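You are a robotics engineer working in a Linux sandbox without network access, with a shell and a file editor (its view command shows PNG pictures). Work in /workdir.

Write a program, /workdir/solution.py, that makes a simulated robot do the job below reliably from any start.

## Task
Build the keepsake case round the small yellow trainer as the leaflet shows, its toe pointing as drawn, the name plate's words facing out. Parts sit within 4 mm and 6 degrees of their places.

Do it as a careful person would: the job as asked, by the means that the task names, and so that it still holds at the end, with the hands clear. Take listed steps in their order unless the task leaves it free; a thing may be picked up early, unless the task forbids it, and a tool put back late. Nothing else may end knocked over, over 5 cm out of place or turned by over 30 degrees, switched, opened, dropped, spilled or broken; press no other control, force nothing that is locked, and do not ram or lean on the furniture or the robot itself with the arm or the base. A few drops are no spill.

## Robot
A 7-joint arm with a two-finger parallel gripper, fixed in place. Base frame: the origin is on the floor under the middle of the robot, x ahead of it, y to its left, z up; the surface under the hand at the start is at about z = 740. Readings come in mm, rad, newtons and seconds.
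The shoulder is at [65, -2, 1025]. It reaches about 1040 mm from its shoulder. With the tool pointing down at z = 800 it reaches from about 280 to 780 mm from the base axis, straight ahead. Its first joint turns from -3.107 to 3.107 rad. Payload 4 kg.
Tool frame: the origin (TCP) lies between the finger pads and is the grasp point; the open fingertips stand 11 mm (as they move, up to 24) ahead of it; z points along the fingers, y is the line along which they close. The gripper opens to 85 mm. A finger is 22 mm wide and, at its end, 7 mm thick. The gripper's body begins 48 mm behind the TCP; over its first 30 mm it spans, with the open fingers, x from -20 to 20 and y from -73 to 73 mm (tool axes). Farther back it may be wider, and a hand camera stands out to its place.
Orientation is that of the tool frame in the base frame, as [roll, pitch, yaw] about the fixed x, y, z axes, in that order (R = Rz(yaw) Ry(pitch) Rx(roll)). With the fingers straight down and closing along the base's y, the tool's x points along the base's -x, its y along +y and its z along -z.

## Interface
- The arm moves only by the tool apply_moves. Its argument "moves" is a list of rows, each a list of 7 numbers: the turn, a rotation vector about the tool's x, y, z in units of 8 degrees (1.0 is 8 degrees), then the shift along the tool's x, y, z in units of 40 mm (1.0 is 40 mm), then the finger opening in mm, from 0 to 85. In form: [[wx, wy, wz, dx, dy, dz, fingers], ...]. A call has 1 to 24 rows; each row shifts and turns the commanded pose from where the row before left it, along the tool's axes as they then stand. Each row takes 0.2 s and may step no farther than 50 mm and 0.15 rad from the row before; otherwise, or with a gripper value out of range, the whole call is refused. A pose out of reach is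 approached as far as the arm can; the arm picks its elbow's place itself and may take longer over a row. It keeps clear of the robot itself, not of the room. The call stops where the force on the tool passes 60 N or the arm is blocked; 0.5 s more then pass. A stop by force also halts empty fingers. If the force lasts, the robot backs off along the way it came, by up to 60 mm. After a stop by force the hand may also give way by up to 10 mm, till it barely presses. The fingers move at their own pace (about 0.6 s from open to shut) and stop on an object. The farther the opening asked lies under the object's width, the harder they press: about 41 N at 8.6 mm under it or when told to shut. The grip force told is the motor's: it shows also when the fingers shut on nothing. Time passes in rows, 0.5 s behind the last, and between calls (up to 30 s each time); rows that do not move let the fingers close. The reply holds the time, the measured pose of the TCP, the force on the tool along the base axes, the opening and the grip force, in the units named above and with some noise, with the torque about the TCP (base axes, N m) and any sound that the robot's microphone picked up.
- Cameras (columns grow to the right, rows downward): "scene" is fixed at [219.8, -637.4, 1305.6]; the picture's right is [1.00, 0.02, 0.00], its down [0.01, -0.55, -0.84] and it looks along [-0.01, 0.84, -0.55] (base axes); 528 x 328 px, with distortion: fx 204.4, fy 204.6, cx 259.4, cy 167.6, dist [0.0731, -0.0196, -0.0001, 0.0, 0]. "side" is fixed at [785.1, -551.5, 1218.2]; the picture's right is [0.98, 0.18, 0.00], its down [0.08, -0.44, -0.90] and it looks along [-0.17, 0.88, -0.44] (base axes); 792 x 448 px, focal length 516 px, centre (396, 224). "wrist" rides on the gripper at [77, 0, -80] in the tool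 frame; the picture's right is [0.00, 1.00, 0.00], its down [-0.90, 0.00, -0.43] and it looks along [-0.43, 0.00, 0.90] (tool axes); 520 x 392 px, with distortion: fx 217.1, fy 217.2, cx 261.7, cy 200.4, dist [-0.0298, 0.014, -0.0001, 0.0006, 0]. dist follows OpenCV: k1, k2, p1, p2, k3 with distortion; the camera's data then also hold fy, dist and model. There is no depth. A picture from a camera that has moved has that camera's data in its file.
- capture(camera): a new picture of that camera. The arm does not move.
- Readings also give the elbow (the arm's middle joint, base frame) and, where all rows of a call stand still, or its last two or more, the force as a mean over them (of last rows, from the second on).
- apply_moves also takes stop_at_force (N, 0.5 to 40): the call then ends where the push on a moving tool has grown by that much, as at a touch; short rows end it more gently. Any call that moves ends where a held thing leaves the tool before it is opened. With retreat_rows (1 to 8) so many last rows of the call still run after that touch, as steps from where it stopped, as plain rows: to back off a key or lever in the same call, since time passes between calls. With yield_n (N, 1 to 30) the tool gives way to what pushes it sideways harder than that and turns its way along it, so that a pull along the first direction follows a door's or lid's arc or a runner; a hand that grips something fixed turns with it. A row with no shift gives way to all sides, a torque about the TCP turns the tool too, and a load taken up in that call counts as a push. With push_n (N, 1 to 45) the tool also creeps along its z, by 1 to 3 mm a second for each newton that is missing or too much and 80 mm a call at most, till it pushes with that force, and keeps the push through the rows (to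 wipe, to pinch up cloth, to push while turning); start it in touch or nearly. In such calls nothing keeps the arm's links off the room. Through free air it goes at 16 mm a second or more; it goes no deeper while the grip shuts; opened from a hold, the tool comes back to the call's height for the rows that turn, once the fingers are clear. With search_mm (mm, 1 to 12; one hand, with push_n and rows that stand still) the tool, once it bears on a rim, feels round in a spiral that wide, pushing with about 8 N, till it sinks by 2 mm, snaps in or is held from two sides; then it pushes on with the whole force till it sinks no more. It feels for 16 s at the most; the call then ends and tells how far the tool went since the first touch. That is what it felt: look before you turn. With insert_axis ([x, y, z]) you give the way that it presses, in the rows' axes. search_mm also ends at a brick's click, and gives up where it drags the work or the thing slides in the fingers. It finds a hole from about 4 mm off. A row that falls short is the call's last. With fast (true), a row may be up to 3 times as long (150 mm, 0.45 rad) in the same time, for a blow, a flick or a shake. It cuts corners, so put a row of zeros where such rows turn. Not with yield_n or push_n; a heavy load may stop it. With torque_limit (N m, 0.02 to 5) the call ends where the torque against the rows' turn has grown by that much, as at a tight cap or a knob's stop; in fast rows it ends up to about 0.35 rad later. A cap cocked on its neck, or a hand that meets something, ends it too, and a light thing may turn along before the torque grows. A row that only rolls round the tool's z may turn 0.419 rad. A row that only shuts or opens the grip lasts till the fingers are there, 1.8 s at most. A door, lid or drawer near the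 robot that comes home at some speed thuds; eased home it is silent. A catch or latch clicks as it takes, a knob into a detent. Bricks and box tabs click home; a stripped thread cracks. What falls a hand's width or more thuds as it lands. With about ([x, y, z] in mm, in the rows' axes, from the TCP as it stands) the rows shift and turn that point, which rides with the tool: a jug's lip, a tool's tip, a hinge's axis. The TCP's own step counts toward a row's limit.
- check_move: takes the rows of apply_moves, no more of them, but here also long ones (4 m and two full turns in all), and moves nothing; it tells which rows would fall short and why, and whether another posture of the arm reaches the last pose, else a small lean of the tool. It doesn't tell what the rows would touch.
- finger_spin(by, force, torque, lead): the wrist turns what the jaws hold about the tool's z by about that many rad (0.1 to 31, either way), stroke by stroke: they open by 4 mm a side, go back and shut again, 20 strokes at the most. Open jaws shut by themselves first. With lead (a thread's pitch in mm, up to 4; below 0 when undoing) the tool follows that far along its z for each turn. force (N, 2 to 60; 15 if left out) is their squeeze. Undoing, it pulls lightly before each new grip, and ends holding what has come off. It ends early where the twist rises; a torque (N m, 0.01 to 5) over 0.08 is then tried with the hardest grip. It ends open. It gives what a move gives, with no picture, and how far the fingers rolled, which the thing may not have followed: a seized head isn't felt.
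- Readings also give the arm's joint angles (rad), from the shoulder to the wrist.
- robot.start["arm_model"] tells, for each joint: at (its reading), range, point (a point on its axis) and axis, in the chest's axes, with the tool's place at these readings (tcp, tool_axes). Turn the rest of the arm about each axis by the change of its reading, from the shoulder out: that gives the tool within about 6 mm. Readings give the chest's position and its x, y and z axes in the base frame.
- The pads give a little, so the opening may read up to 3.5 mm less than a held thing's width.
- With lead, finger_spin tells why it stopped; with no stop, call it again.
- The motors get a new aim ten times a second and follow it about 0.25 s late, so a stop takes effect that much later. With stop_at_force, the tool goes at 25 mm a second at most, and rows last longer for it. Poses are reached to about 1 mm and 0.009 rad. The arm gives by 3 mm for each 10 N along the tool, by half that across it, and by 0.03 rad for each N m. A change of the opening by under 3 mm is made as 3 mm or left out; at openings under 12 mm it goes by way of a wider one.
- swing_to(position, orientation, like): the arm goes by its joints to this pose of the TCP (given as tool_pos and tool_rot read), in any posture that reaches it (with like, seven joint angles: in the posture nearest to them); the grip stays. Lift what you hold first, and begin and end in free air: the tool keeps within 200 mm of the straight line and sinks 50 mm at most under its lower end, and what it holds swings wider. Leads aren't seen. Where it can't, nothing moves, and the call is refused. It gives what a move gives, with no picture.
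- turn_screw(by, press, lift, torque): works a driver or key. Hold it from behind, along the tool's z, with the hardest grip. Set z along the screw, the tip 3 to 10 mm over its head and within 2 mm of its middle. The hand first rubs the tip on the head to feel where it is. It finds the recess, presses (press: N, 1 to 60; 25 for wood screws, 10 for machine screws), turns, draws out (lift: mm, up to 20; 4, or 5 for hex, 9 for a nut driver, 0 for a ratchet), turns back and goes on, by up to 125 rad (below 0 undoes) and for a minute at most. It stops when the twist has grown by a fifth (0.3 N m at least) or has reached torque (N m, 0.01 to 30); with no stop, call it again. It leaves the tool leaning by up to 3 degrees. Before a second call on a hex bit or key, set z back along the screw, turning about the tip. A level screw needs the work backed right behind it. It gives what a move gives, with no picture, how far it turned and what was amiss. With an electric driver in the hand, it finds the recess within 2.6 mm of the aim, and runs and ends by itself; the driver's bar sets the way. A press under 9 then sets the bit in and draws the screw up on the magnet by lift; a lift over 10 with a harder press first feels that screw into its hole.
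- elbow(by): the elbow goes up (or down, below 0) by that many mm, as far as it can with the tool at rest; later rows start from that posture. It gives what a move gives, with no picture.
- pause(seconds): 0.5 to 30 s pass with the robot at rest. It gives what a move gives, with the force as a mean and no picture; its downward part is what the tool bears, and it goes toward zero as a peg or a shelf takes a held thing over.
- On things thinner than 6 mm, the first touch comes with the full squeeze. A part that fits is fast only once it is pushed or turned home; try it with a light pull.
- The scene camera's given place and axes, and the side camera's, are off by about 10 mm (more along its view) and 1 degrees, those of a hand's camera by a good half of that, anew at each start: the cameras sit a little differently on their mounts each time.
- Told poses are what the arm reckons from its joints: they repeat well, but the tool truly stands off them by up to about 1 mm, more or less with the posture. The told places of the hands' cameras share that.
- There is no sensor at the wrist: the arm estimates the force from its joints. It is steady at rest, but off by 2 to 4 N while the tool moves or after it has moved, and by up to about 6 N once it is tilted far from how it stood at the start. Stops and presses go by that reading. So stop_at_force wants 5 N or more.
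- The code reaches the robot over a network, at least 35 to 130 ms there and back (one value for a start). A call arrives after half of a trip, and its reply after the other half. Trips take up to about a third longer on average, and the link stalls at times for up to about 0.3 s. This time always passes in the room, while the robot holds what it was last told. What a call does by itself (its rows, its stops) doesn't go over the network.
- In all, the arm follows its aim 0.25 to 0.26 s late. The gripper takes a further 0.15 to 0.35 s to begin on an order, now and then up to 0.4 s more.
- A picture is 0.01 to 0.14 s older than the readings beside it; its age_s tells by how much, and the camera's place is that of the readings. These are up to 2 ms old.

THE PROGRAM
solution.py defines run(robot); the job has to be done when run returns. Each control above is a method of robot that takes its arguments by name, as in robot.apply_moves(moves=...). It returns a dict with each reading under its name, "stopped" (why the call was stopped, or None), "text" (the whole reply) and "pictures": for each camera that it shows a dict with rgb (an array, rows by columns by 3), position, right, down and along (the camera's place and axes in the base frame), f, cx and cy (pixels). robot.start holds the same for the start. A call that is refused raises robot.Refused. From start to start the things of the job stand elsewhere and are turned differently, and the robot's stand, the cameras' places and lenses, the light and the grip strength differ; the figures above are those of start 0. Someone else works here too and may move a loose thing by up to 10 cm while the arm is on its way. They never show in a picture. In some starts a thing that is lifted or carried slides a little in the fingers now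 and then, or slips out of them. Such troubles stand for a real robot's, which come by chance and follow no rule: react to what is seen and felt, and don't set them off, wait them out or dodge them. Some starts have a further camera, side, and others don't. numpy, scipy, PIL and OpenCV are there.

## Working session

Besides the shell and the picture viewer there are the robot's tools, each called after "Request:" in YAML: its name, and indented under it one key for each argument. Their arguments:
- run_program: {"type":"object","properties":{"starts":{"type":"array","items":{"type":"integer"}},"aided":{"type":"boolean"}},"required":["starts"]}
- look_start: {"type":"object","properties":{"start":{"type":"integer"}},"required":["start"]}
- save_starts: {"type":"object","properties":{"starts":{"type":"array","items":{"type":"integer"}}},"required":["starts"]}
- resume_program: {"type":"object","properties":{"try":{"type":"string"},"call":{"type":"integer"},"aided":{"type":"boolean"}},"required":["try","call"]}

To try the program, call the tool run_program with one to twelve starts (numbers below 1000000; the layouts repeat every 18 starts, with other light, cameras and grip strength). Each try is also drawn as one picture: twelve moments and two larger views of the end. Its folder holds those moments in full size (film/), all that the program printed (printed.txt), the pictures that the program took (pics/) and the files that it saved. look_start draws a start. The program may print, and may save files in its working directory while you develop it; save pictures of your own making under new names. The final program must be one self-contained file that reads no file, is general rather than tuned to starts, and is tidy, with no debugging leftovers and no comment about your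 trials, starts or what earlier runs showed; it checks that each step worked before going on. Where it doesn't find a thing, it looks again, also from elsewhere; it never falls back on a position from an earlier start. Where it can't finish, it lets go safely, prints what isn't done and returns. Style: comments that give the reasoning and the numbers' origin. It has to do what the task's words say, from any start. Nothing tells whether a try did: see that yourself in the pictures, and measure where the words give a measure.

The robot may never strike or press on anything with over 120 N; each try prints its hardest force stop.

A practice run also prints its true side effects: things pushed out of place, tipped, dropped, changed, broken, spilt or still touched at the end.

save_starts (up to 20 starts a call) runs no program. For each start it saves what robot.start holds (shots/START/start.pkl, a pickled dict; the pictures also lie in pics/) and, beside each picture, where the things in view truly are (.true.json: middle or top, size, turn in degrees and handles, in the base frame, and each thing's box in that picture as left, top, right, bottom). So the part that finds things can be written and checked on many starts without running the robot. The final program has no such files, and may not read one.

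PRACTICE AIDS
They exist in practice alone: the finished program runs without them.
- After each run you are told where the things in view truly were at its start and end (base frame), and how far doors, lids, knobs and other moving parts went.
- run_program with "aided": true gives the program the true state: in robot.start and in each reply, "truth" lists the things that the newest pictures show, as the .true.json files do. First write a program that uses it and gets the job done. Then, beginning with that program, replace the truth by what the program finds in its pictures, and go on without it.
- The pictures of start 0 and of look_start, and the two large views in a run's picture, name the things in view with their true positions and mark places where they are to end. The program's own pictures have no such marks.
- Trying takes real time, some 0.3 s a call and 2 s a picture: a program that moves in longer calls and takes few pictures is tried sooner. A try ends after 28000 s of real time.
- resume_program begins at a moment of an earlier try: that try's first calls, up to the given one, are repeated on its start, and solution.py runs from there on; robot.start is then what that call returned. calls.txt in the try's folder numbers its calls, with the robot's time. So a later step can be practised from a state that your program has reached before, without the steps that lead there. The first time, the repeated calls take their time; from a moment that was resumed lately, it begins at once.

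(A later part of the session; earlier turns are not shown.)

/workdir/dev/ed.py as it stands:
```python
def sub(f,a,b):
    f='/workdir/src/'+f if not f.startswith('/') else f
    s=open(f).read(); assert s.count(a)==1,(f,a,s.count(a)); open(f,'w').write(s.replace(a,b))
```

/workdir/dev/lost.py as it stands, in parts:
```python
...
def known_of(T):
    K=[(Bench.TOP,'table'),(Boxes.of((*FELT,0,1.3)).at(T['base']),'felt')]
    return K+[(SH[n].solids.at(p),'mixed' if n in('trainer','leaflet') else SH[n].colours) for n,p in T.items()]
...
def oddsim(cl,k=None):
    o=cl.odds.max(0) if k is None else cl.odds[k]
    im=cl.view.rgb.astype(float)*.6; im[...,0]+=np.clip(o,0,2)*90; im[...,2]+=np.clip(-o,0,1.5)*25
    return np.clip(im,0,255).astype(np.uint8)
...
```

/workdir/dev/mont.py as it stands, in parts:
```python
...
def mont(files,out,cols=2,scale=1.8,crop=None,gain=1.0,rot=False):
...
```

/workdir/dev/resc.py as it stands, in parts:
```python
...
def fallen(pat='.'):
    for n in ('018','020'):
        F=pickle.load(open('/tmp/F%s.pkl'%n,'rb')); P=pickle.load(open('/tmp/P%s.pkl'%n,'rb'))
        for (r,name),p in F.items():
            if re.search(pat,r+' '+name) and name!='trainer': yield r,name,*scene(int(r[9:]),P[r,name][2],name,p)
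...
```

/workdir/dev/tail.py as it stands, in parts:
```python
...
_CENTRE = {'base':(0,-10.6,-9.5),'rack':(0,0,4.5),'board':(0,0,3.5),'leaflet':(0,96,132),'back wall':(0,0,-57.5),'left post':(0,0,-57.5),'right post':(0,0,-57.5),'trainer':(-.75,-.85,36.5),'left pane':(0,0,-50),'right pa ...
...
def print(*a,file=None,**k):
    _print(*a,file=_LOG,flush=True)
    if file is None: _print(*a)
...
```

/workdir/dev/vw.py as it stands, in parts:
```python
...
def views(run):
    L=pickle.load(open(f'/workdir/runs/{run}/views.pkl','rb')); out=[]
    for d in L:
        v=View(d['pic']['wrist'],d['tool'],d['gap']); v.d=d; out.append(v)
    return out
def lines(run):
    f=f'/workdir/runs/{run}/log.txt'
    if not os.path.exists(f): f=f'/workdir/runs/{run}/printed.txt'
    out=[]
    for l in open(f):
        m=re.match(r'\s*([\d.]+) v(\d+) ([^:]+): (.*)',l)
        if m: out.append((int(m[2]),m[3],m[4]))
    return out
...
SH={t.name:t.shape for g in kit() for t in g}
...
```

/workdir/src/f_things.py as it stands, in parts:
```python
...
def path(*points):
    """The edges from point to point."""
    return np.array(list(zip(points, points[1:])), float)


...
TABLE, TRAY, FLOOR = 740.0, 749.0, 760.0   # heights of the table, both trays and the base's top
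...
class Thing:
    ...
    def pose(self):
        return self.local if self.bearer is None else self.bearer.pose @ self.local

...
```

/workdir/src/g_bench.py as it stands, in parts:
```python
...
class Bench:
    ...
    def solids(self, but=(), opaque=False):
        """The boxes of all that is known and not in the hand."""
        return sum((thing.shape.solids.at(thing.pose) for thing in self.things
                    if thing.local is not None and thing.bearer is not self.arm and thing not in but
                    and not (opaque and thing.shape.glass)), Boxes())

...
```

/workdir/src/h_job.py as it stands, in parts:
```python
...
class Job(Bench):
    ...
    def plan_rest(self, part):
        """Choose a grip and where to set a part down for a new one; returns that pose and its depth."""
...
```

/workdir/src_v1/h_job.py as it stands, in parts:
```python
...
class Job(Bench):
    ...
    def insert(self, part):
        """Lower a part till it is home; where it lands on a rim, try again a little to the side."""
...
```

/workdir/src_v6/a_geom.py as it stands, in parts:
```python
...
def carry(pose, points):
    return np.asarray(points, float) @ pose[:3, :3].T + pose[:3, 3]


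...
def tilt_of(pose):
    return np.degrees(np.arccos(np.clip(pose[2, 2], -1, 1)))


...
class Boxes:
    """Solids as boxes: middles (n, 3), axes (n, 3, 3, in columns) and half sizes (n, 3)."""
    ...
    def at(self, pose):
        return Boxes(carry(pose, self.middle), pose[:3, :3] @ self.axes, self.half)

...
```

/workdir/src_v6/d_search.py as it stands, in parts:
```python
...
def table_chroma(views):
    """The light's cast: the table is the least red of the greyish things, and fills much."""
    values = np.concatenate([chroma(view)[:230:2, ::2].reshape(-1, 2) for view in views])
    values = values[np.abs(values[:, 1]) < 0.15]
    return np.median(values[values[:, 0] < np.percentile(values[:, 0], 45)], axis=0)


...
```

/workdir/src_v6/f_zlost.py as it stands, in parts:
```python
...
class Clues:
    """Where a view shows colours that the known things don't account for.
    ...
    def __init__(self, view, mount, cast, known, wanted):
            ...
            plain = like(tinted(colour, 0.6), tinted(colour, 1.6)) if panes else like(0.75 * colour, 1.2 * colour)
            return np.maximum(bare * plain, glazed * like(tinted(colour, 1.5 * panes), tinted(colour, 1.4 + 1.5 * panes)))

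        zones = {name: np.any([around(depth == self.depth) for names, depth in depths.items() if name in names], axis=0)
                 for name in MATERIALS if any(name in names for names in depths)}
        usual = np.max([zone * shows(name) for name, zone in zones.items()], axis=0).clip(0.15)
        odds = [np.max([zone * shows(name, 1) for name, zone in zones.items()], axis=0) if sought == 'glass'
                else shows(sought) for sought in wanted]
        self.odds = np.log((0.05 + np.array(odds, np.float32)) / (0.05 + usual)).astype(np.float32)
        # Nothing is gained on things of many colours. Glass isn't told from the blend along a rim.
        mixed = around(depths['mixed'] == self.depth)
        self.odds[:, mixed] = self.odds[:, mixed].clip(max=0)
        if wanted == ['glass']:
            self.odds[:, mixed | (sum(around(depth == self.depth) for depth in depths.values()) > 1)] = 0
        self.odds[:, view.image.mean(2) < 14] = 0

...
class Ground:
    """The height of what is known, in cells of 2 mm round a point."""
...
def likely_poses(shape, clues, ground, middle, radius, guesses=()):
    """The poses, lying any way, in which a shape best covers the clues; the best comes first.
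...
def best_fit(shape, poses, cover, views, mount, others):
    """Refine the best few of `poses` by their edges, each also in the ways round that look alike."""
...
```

```bash
cd /workdir; grep -n "slipped" runs/024_start76/log.txt | head -3; sed -n '/plan: long pane/,$p' runs/024_start76/log.txt | sed -e 's/±\[[^]]*\]//g' -e 's/  */ /g' | cut -c1-220 | grep -v review; cat dev/mont.py; cat dev/lost.py | head -40
```

```text
111: 482.9 v45 slipped: long pane [ 513.7   416.59 1004.45   -0.27   -0.25   29.34] [405.38 553.83 849.05   0.     0.    42.02]
112:Trouble with the long pane: the long pane slipped out of the fingers.
 459.7 v43 plan: long pane 1.1 23 2 [ 0. 0. -12.02 180. 0. 0. ]
 470.0 v44 before the grip: long pane {sup 0.77/0.77 n236 d [-0.4 -0.1 0.1 -0.1 0. 0. ] } {sup 0.79/0.79 n126 d [-0.1 -0. 0.1 -0.1 0. -0. ] }
 476.6 v45 gripped: long pane 2.9 {sup 0.97/0.94 n71 d [-2.3 0.2 0.7 -0.7 1. 0.1] } believed
 478.7 v45 plan: long pane 1.1 1 2 [ 0. 0. -12.02 180. 0. 0. ]
 [swing_to] 482.9 stopped=the held thing left the tool; the commanded pose is now the measured one sound=None F=[3.6, -5.8, 1.2] gap=0.0
 482.9 v45 slipped: long pane [ 513.7 416.59 1004.45 -0.27 -0.25 29.34] [405.38 553.83 849.05 0. 0. 42.02]
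Trouble with the long pane: the long pane slipped out of the fingers.
 490.4 v46 confirm: rack {sup 1.00/1.00 n96 d [-0.9 0.4 0.1 0. 0. 0.1] }
 490.4 v46 twins: long pane [0.18]
 490.4 v46 twins: long pane [0.17]
 490.4 v46 twins: long pane [0.19]
 490.4 v46 twins: long pane [0.13]
 490.4 v46 twins: long pane [0.15]
 490.4 v46 located: long pane {sup 0.19/0.19 n109 d [-0.3 -0.1 0. -0.1 0. -0.2] }
 504.3 v48 refused: 3 [ 1.62 0.12 0. 1.78 0.71 1.38 -1.85] [1.517, 0.391, 0.012, 1.682, 0.764, 1.176, -1.892] it found no way there; nothing moved
 504.3 v48 refused: 2 [ 1.57 0.25 0.01 1.73 0.74 1.28 -1.87] [1.517, 0.391, 0.012, 1.682, 0.764, 1.176, -1.892] it found no way there; nothing moved
 505.7 v48 refused: 1 [ 1.57 0.25 0.01 1.73 0.74 1.28 -1.87] [1.538, 0.321, 0.0, 1.705, 0.75, 1.23, -1.881] it found no way there; nothing moved
 506.7 v48 refused: 0 [ 1.57 0.25 0.01 1.73 0.74 1.28 -1.87] [1.546, 0.29, -0.007, 1.716, 0.744, 1.257, -1.878] it found no way there; nothing moved
 507.6 v48 refused: 2 [ 1.62 0.12 0. 1.78 0.71 1.38 -1.85] [1.553, 0.253, -0.016, 1.728, 0.738, 1.285, -1.873] it found no way there; nothing moved
 569.2 v54 ways: [-0.19 -0.19 -0.19 -0.19]
 569.2 v54 sought: long pane {sup 0.20/0.15 n991 d [-0.8 -0.4 0.6 0.1 0.2 -0.1] } -0.08 [ 0.2 -0.01 0.98]
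 650.7 v60 ways: [0.79 0.79 0.78 0.78]
 650.7 v60 sought: long pane {sup 1.00/1.00 n52 d [-0. 0.1 -0. 0. 0. 0.7] } -0.04 [0.03 1. 0. ]
Stopped: the long pane is not to be found. Not in place: long pane, name plate, lid.
cpu 94
import cv2,numpy as np,sys
def mont(files,out,cols=2,scale=1.8,crop=None,gain=1.0,rot=False):
    ims=[]
    for f in files:
        im=cv2.imread(f) if isinstance(f,str) else f
        if crop: im=im[crop[1]:crop[3],crop[0]:crop[2]]
        if rot: im=im[::-1,::-1]
        im=cv2.convertScaleAbs(cv2.resize(im,None,fx=scale,fy=scale,interpolation=cv2.INTER_CUBIC),alpha=gain)
        if isinstance(f,str): cv2.putText(im,f.split('/')[-1],(5,15),0,0.5,(0,255,255),1)
        ims.append(im)
    H=max(i.shape[0] for i in ims);W=max(i.shape[1] for i in ims)
    ims=[cv2.copyMakeBorder(i,0,H-i.shape[0],0,W-i.shape[1],0) for i in ims]
    while len(ims)%cols: ims.append(ims[0]*0)
    cv2.imwrite(out,np.vstack([np.hstack(ims[i:i+cols]) for i in range(0,len(ims),cols)]))
exec(open('/workdir/dev/vw.py').read())
import ast
def known_of(T):
    K=[(Bench.TOP,'table'),(Boxes.of((*FELT,0,1.3)).at(T['base']),'felt')]
    return K+[(SH[n].solids.at(p),'mixed' if n in('trainer','leaflet') else SH[n].colours) for n,p in T.items()]
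def cases(pat):
    for r in sorted(glob.glob('/workdir/runs/'+pat)):
        r=os.path.basename(r); V=views(r); L=lines(r); out=[]
        for i,(k,t,x) in enumerate(L):
            if t=='far':
                name=x.split(' [')[0]; drop=np.array(x.split('[')[1].split(']')[0].split(),float)
                tr=ast.literal_eval(x[x.index('(['):]) if '([' in x else None
                nk=[kk for kk,tt,xx in L[i:] if tt=='near' and xx==name]
                out.append(dict(run=r,name=name,drop=drop,truth=tr,far=V[k-3:k+1],near=V[nk[0]-3:nk[0]+1] if nk else None,cast=table_chroma(V[:4])))
        yield r,out
def report(c,pose):
    t=c['truth']; e=np.array(t[0])-carry(pose,_CENTRE[c['name']]); tilt=np.degrees(np.arccos(pose[2,2]))
    return 'e %s tilt %.0f/%d yaw %.0f/%d'%(np.round(e,1),tilt,t[2],yaw_of(pose),t[1])
def overlay(v,m,name,pose,half=110):
    im=v.rgb.copy(); c=v.pixels(carry(pose,SH[name].solids.middle[0]),m).astype(int); im=cv2.resize(im,None,fx=2,fy=2,interpolation=cv2.INTER_CUBIC)
    for a,b in carry(pose,SH[name].edges):
        P=(v.pixels(np.linspace(a,b,12),m)*2+.5).round().astype(int)
        for p in P: cv2.circle(im,tuple(int(x) for x in p),0,(0,255,0),-1)
    im=cv2.copyMakeBorder(im,600,600,600,600,0); x,y=np.clip(c*2+600,2*half,1500); return cv2.resize(im[y-2*half:y+2*half,x-2*half:x+2*half],(320,320),interpolation=cv2.INTER_AREA)
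def oddsim(cl,k=None):
    o=cl.odds.max(0) if k is None else cl.odds[k]
    im=cl.view.rgb.astype(float)*.6; im[...,0]+=np.clip(o,0,2)*90; im[...,2]+=np.clip(-o,0,1.5)*25
    return np.clip(im,0,255).astype(np.uint8)
def note(*a): global LAST; LAST=a
def cached(c,key,T):
    f='/tmp/cl/%s_%s_%s.pkl'%(c['run'],c['name'].replace(' ','_'),key); os.makedirs('/tmp/cl',exist_ok=True)
    if os.path.exists(f):
        out=[]
        for v,(o,d) in zip(c[key],pickle.load(open(f,'rb'))):
            k=Clues.__new__(Clues); k.view,k.mount,k.odds,k.depth=v,v.d['mount'],o.astype(np.float32),d.astype(np.float32); k.eye=v.eye(k.mount); out.append(k)
        return out
    cl=[Clues(v,v.d['mount'],c['cast'],known_of(T),SH[c['name']].colours.split()) for v in c[key]]
    pickle.dump([(k.odds.astype(np.float16),np.minimum(k.depth,6e4).astype(np.float16)) for k in cl],open(f,'wb')); return cl
```

View /workdir/runs/024_start76/film.png

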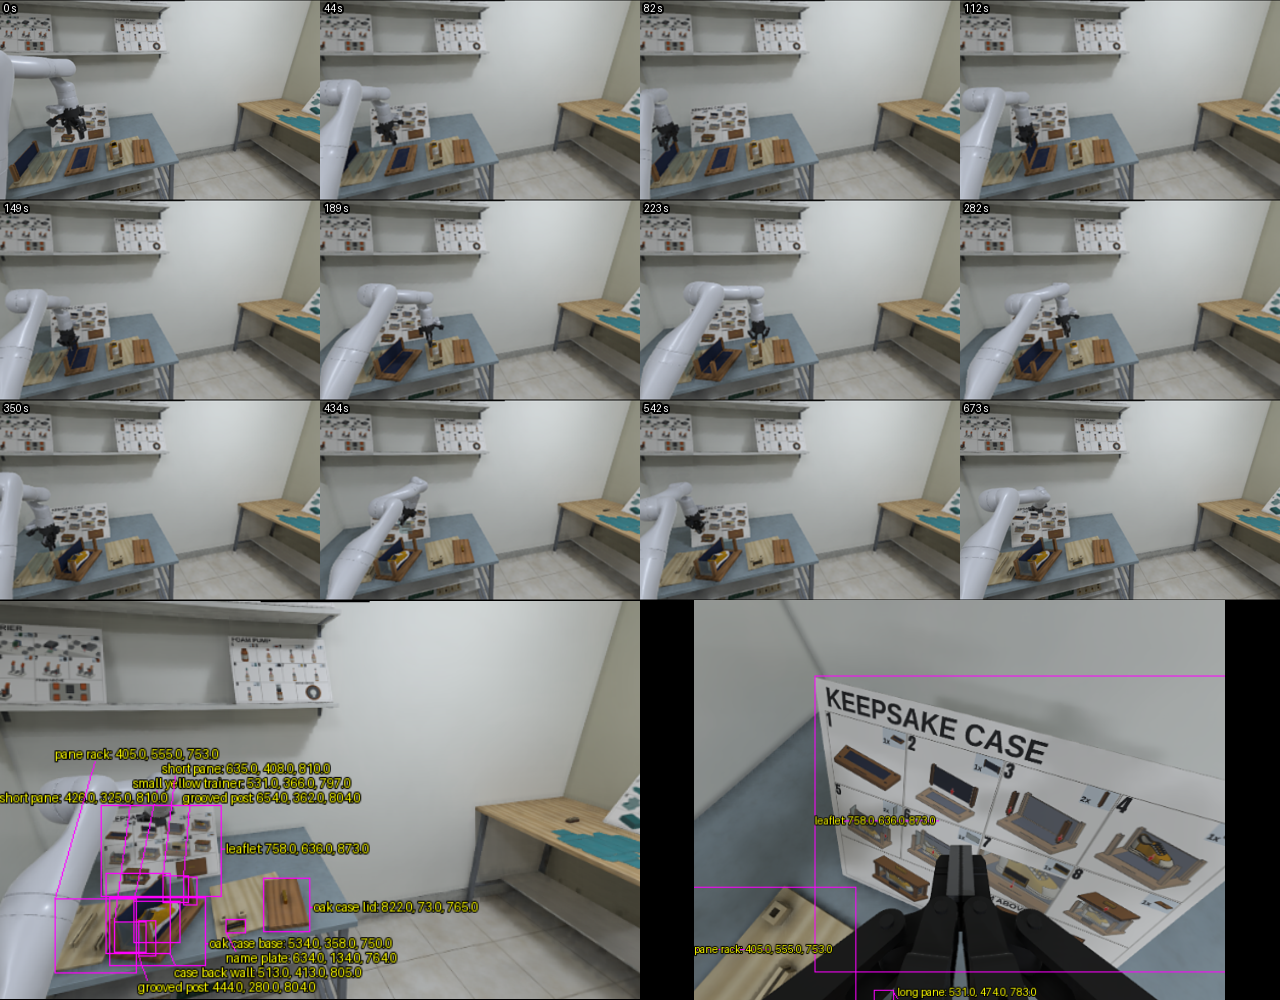

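```bash
cd /workdir; cat > /tmp/a.py <<'E'
exec(open('/workdir/dev/lost.py').read())
V=views('024_start76'); T=dict(V[47].d['things']); T.pop('long pane'); cast=table_chroma(V[:4]); print(cast)
ims=[]
for v in V[47:51]:
    cl=Clues(v,v.d['mount'],cast,known_of(T),['glass'])
    ims+=[v.rgb[...,::-1].copy(),oddsim(cl)[...,::-1].copy()]
mont(ims[0::2]+ims[1::2],'/tmp/m.png',cols=4,scale=0.95,gain=1.3)
E
python3 /tmp/a.py
```

```text
[-0.11 -0.08]
```

View /tmp/m.png

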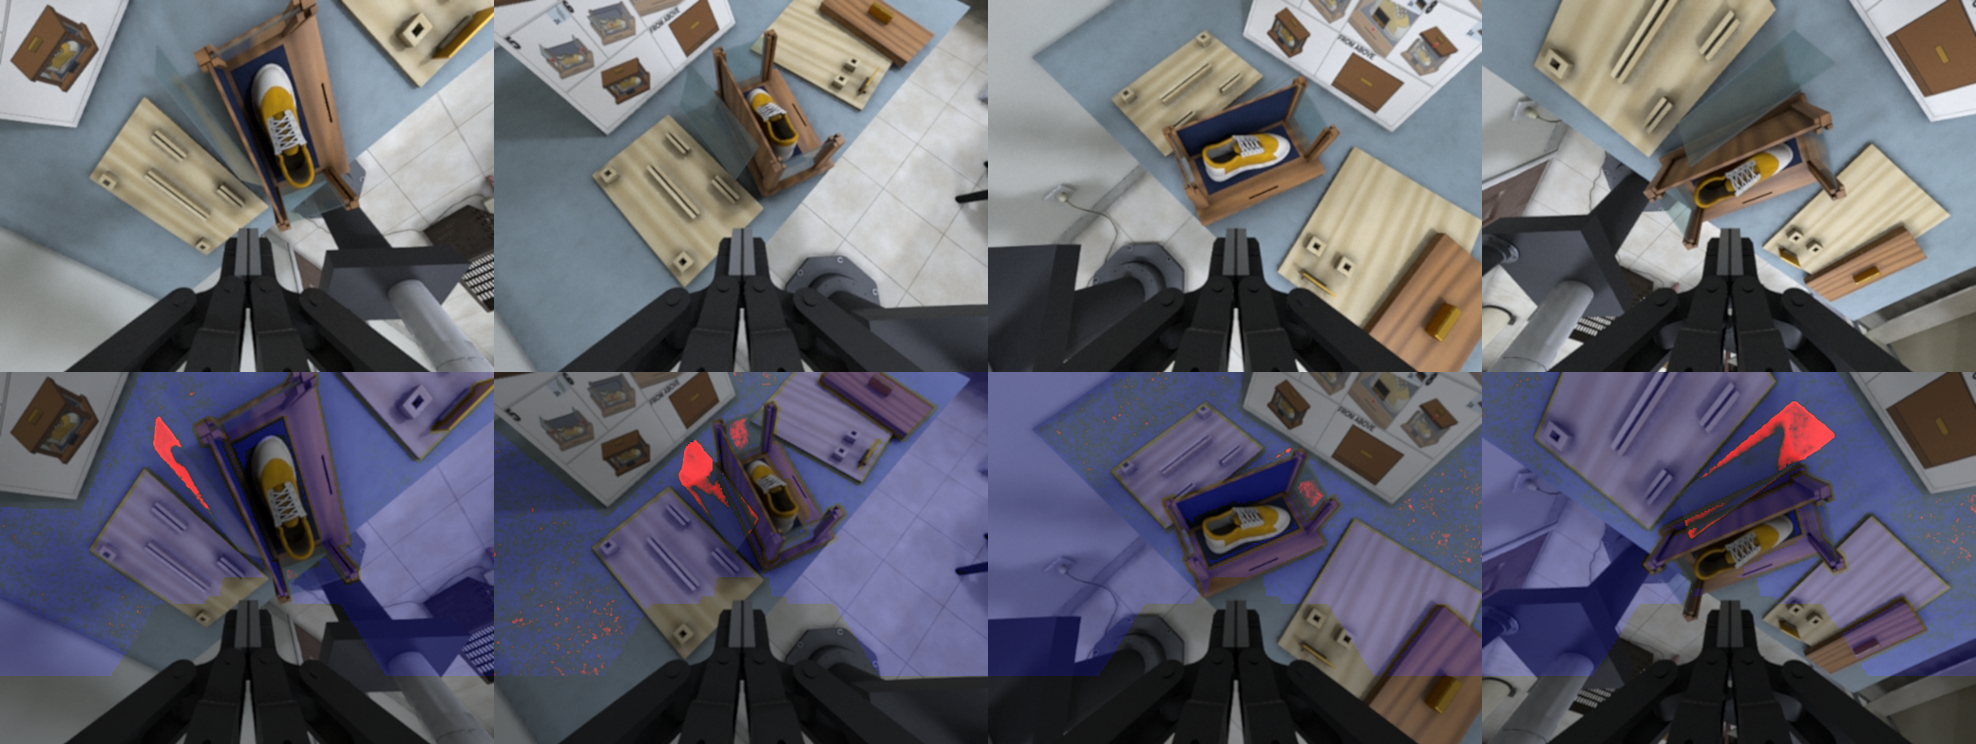

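```bash
cd /workdir; cat dev/drop.py dev/exp_rec.py; echo -------; cat dev/exp_raise.py; echo ------; cat dev/resc.py | head -40; grep -l "far:" runs/*/log.txt runs/*/printed.txt 2>/dev/null | tr '\n' ' '
```

```text
# ---- practice only: emulate a slip by opening the fingers on the way
_rng=None; _armed={}
_swing=Arm.swing
def _swing2(self,pose,joints,halvings=3):
    job=_D['job']; held=job.held
    if held is None or not _armed.get(held.name): return _swing(self,pose,joints,halvings)
    f=_armed[held.name].pop(0); f=f*f*(3-2*f); q0=np.array(self.reading['joint angles'])
    n=int(np.linalg.norm((pose-self.aim)[:3,3])/25)+int(np.abs(joints-q0).max()/.14)+2
    c0=self.aim[:3,3]-self.forward(q0)[0][:3,3]; c1=pose[:3,3]-self.forward(joints)[0][:3,3]
    P=[shift(*(c0*(1-t)+c1*t))@self.forward(q0+(joints-q0)*t)[0] for t in np.linspace(0,1,n+1)[1:]]
    k=max(0,min(int(f*n)-2,n-2))
    if k: self.line(*P[:k],speed=200)
    self.opening=held.grip.width+14; self.line(*P[k:k+4],speed=150)
    print('DROP',held.name,round(f,2)); self.reading=dict(self.reading,stopped='the held thing left the tool')
    self.aim=self.pose
    return self.reading['stopped']
Arm.swing=_swing2
_travel=Bench.travel
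def _travel2(self,goal):
    held=self.held
    if held and _armed.get(held.name) and _armed[held.name][0]<0:
        f=-_armed[held.name].pop(0); arm=self.arm; P=self.column(arm.aim,self.load(),self.safe+10); k=max(1,int(f*(len(P)-1)))
        arm.line(*P[1:k+1]); arm.opening=held.grip.width+14; arm.line(shift(z=20)@arm.aim); arm.rest_a_moment()
        print('DROP',held.name,-round(f,2)); self.checked('the held thing left the tool')
    return _travel(self,goal)
Bench.travel=_travel2

def _run(robot):
    job=Job(robot); job.survey()
    rng=np.random.default_rng(int(abs(robot.start['tool_pos'][0]*1000)))
    names=KINDS[rng.integers(len(KINDS))]
    for name in names: _armed[name]=[min(1,rng.uniform(.1,1.2)) if rng.random()>UP else -rng.uniform(.2,1)]
    last=max(k for k,p in enumerate(job.parts) if p.name in names)
    to_do=list(job.parts[:last+1])
    while to_do:
        part=to_do[0]
        try:
            job.build_in(part)
            if part.name in names: print('IN',part.name)
            to_do[:1]=job.disturbed()
        except Stuck as t:
            print('STUCK',part.name,t); job.stand_clear(); to_do.pop(0); part.lost_at=None
            if job.held or part.shape is WALL: return
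    job.stand_clear()
-------

def _run(robot):
    job=Job(robot); job.survey(); arm=job.arm
    part=job.parts[4]
    def truth(tag):
        job.shoot(); L=[t for t in _D['last_truth'] if t['name']=='short pane' and np.linalg.norm(np.subtract(t['centre'],job.parts[5].pose[:3,3]-(0,0,50)))>20]
        print(tag,[(t['centre'],t['yaw'],t['tilt']) for t in L],arm.gap,arm.force); return L[0] if L else None
    job.pick(part)
    # a free spot on the table, between the trays' line and the leaflet
    sol=job.solids(); best=None
    a,b,c=job.rack.pose[:3,3],job.board.pose[:3,3],job.leaflet.pose[:3,3]
    for u in np.linspace(0,1,21):
        for w in np.linspace(-.15,.9,22):
            p=(a*u+b*(1-u))*(1-w)+c*w; p[2]=TABLE
            if np.linalg.norm(p[:2])>700: continue
            g=Boxes.of((-1,1,-1,1,1,3)).at(shift(*p)).gap(sol,200)
            if best is None or g>best[0]: best=g,p
    print(best); S=shift(*best[1])@turn(z=arm.bearing(best[1]))
    foot=S@shift(y=50)
    goal=foot@shift(z=102)@inv(part.local)
    if abs(arm.roll(goal))>90: goal=foot@turn(z=180)@shift(z=102)@inv(part.local)
    job.travel(goal)
    arm.line(*[foot@turn(x=t)@inv(foot)@goal for t in (5,10,15,20)],speed=40)
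    arm.fingers(70); arm.line(arm.aim@shift(z=-60)); part.local=part.bearer=None
    job.look_at(best[1],[arm.bearing(best[1])]); t=truth('laid')
    def frame(t):
        F=shift(*t['centre'][:2],TABLE)@turn(z=t['yaw'])
        return F if abs(wrap(t['yaw']-arm.bearing(t['centre'])))<90 else F@turn(z=180)
    # drag test
    F=frame(t); arm.fingers(50)
    G=F@shift(z=3)@pointing_down(0)@shift(z=-fingertip(50))
    job.travel(shift(z=15)@G); arm.line(shift(z=-6)@G,speed=8,stop_at_force=6); print('touch',six_of(inv(G)@arm.pose),arm.force)
    H=shift(z=arm.pose[2,3]-G[2,3]-3)@G; arm.line(H,speed=10); arm.rest_a_moment(); print('press',arm.force)
    M=F@shift(10,0,0)@turn(z=15)@inv(F); arm.line(M@H,speed=20); print('dragged',arm.force,six_of(M@F)); arm.line(shift(z=60)@arm.aim); t=truth('after drag')
    for phi,side,extra,speed in ((6,1,15,30),(12,-1,15,60)):
        if t is None or t['tilt']<80: break
        F=frame(t); g=60; arm.fingers(g)
        # pad's lower edge on the pane's edge
        def tool(y,z): return F@shift(0,side*y,z)@turn(x=-side*phi)@shift(y=-side*g/2)@pointing_down(0)@shift(z=-fingertip(g))
        job.travel(tool(58,20)); arm.line(tool(58,-6),speed=8,stop_at_force=6); z0=(arm.pose-tool(58,0))[2,3]; print('touch',z0,arm.force)
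        arm.line(tool(58,z0),tool(46,z0),speed=15); t=truth('pushed')
        P=[tool(46-100*(1-np.cos(a))-extra*min(1,np.degrees(a)/30),z0+100*np.sin(a)) for a in np.radians(np.arange(6,31,6))]
        arm.line(*P,speed=speed); t=truth('raised 30')
        arm.line(shift(z=60)@arm.aim); job.look_at(best[1],[arm.bearing(best[1])]); t=truth('after')
------
exec(open('/workdir/dev/vw.py').read())
OUT=[]
def note(*a): OUT.append(a)
class Fake:
    def __init__(s,k): s.start=pickle.load(open(f'/workdir/shots/{k%18}/start.pkl','rb'))
def scene(k,T,name,pose):
    j=Job(Fake(k))
    for t in j.things:
        if t.name in T: t.put(T[t.name])
    for p in j.parts:
        if p.name==name: break
        p.put(j.base.pose@p.places[0],j.base)
    for p in j.parts[j.parts.index(p)+1:]:
        if p.holder: p.put(p.holder.pose@p.home,p.holder)
    part=next(p for p in j.parts if p.name==name); part.put(pose); part.astray=True
    part.put(Ground(j.solids([part]),pose[:3,3]).snapped(part.shape,pose))
    return j,part
def fallen(pat='.'):
    for n in ('018','020'):
        F=pickle.load(open('/tmp/F%s.pkl'%n,'rb')); P=pickle.load(open('/tmp/P%s.pkl'%n,'rb'))
        for (r,name),p in F.items():
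            if re.search(pat,r+' '+name) and name!='trainer': yield r,name,*scene(int(r[9:]),P[r,name][2],name,p)
LIM=np.array([3.054,2.199,3.054,2.53,3.054,2.042,3.054])
def ik(j,pose):
    q=j.arm.posture(pose); e=np.abs(six_of(inv(pose)@j.arm.forward(q)[0])).max()
    return '%s%s'%(np.round(q[[3,4,5,6]],1),' BAD %.0f'%e if e>3 or (np.abs(q)>LIM).any() else '')
runs/018_start1/log.txt runs/018_start10/log.txt runs/018_start11/log.txt runs/018_start13/log.txt runs/018_start20/log.txt runs/018_start22/log.txt runs/018_start5/log.txt runs/018_start6/log.txt runs/020_start1/log.txt runs/020_start10/log.txt runs/020_start11/log.txt runs/020_start13/log.txt runs/020_start20/log.txt runs/020_start6/log.txt 
```

```bash
cd /workdir; ls /tmp/*.pkl; cat > /tmp/a.py <<'E'
exec(open('/workdir/dev/resc.py').read())
def topview(j,part,label):
    c=(part.pose@part.shape.middle)[:3,3]; im=np.full((400,400,3),235,np.uint8); k=0.8
    def px(p): return np.c_[200-(p[:,1]-c[1])*k,200-(p[:,0]-c[0])*k].round().astype(np.int32)
    B=[]
    for t in j.things:
        if t.local is None: continue
        S=t.shape.solids.at(t.pose)
        for m,a,h in zip(S.middle,S.axes,S.half):
            P=np.array(list(itertools.product((-1,1),repeat=3)))*h@a.T+m
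            B.append((t is part,P[:,2].max(),P))
    for own,z,P in sorted(B,key=lambda b:b[:2]):
        H=cv2.convexHull(px(P))
        if own:
            cv2.polylines(im,[H],True,(0,0,255),1)
            for p,q in zip(P[[0,1,4,5]],px(P[[0,1,4,5]])): cv2.putText(im,'%d'%(p[2]-TABLE),tuple(q.tolist()),0,.45,(0,0,200),1)
        else:
            g=int(np.clip(220-(z-TABLE)*1.3,40,220)); cv2.fillConvexPoly(im,H,(g,g,g)); cv2.polylines(im,[H],True,(90,90,90),1)
    cv2.putText(im,label,(4,14),0,.45,(200,0,0),1); cv2.rectangle(im,(0,0),(399,399),(0,0,0),1); return im
if __name__=='__main__':
  ims=[]
  for r,name,j,part in fallen('pane'):
    try: j.plan_rest(part); ok='OK'
    except Stuck: ok='none'
    ims.append(topview(j,part,r[2:]+' '+name+' '+ok))
  mont(ims,'/tmp/m.png',cols=5,scale=1)
E
cp /tmp/a.py dev/top.py; python3 /tmp/a.py
```

```text
/tmp/F018.pkl
/tmp/F020.pkl
/tmp/P018.pkl
/tmp/P020.pkl
/tmp/hov.pkl
```

View /tmp/m.png

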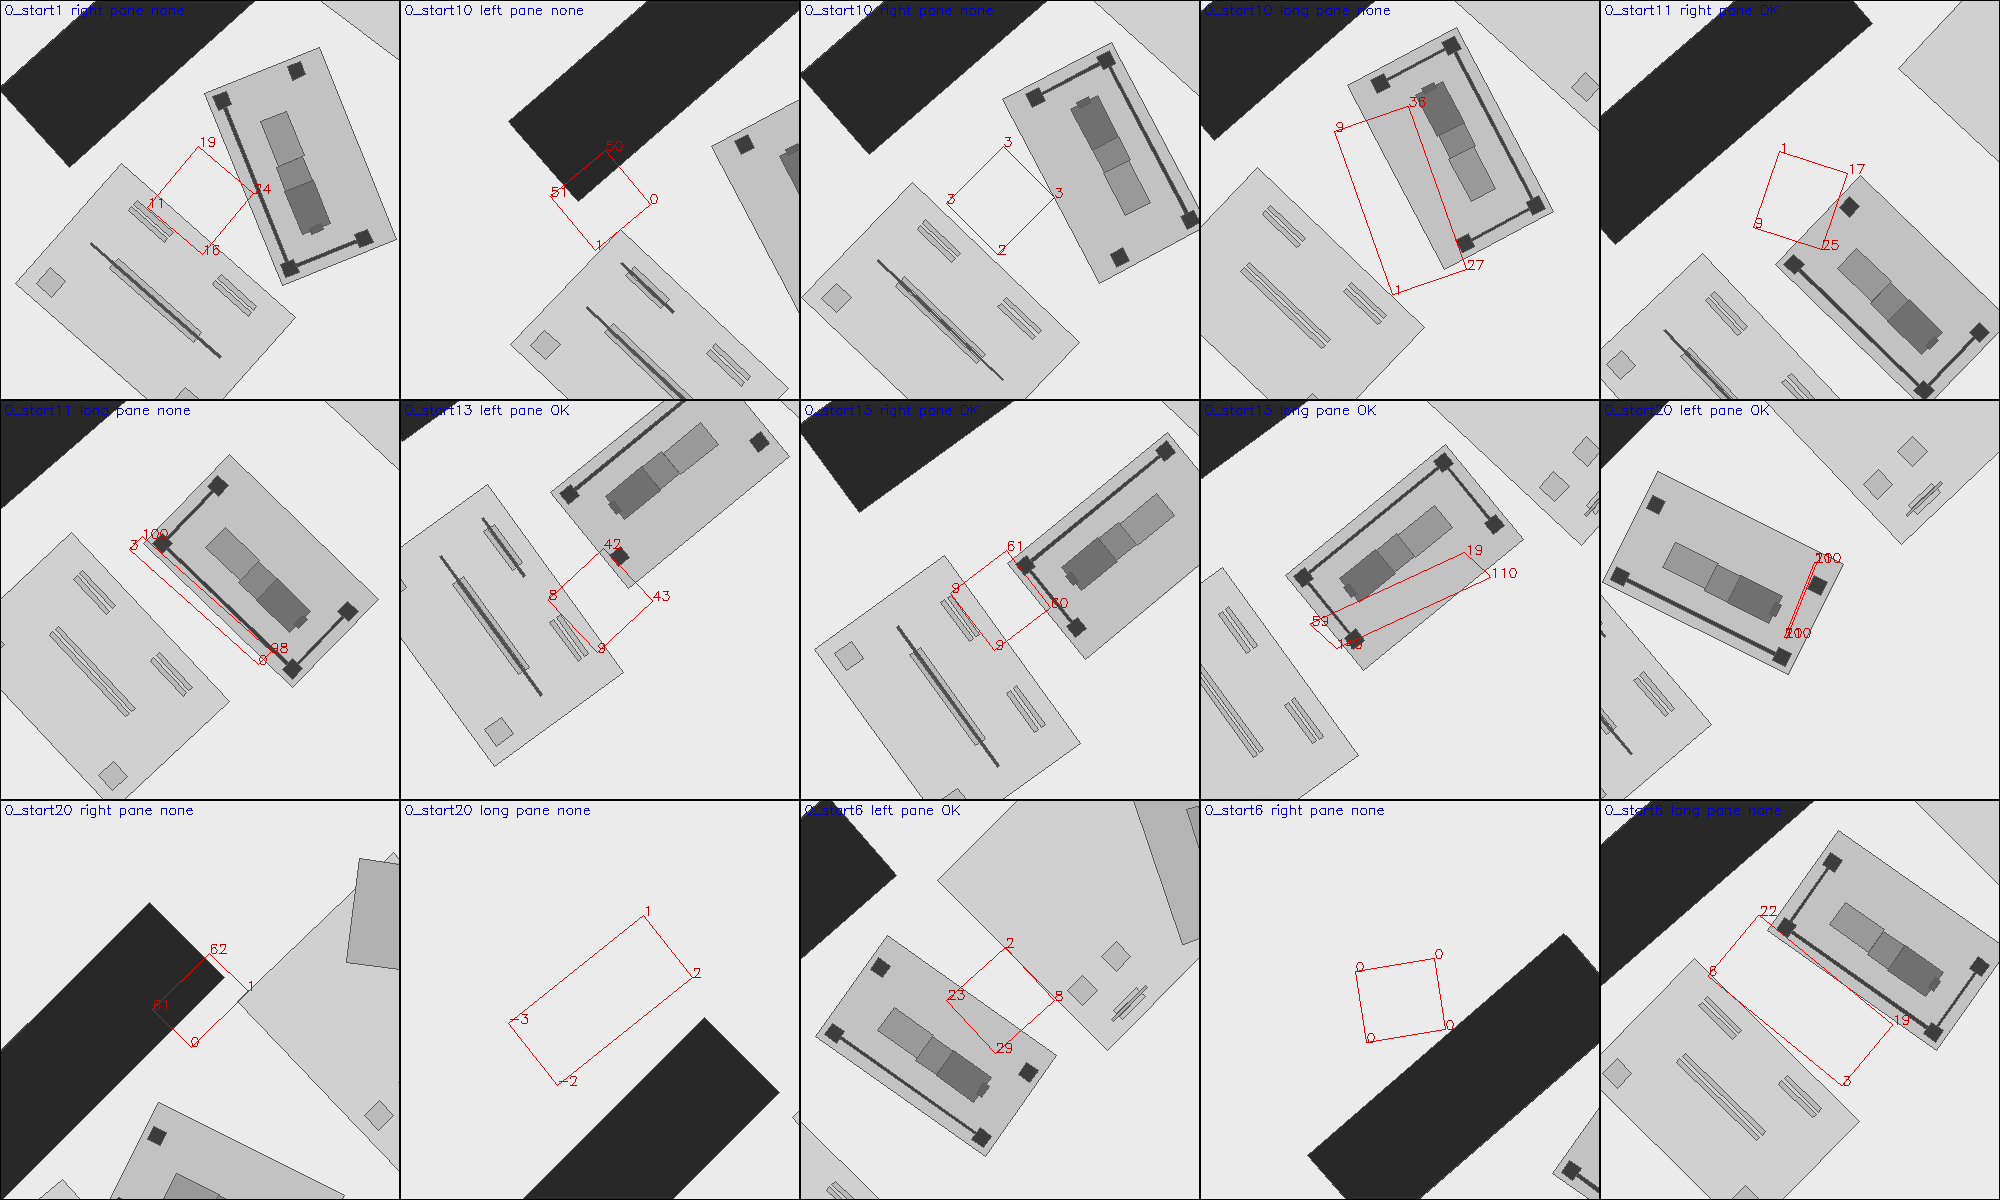

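```bash
cd /workdir; cp /tmp/F0*.pkl /tmp/P0*.pkl dev/; grep -h "far:" runs/018*/log.txt | cut -c1-140 | awk '{print $4,$5}' | sort | uniq -c; cat > /tmp/a.py <<'E'
exec(open('/workdir/dev/lost.py').read())
def note(*a): pass
for run,k in(('024_start76',47),('023_start60',None)):
    V=views(run); name='long pane'
    if k is None:
        kk,_,x=[l for l in lines(run) if l[1]=='sought'][0]; k=kk-7; name=x.split(' {')[0]
    T=dict(V[k].d['things']); T.pop(name); cast=table_chroma(V[:4]); M=V[k].d['mount']; shape=SH[name]
    point=np.array([l for l in lines(run) if l[1]=='slipped'][0][2].split('[')[1].split()[:3],float)
    sol=sum((SH[n].solids.at(p) for n,p in T.items()),Boxes()); oth=sum((SH[n].solids.at(p) for n,p in T.items() if not SH[n].glass),Boxes())
    g=Ground(sol,point); cl=[Clues(v,M,cast,known_of(T),['glass']) for v in V[k:k+4]]
    poses,cover=likely_poses(shape,cl,g,point,280)
    print(run,cover(poses[:5]),carry(poses[0],_CENTRE[name]),tilt_of(poses[0]))
    f=best_fit(shape,poses,cover,V[k:k+4],M,oth); print('   ',f.support,len(f.hits),f.colours,carry(f.pose,_CENTRE[name]),tilt_of(f.pose))
E
python3 - <<'E'
import sys; sys.path.insert(0,'/workdir/dev')
from ed import sub
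sub('f_zlost.py','''        self.odds = np.log((0.05 + np.array(odds, np.float32)) / (0.05 + usual)).astype(np.float32)
''','''        # A pane may mirror anything, so any strange colour is as likely with it as without.
        least = 0.2 if wanted == ['glass'] else 0.05
        self.odds = np.log((least + np.array(odds)) / (0.05 + usual)).astype(np.float32)
''')
E
python3 /tmp/a.py
```

```text
      7 back wall
      4 left post
      1 lid [583.2
      1 lid [667.7
      4 name plate
      5 right post
      1 trainer [449.8
      1 trainer [452.6
      1 trainer [565.5
024_start76 [0.38 0.37 0.37 0.37 0.37] [533.84 475.99 783.37] 32.53049060421449
    0.7046733545387814 464 0.36336611962630383 [529.95 473.83 784.43] 31.76827838239439
023_start60 [1.85 1.85 1.85 1.85 1.85] [403.98 289.02 746.08] 85.75067543419368
    0.7435858042710093 653 1.8433337515567225 [405.15 288.23 745.78] 85.39350354738338
```

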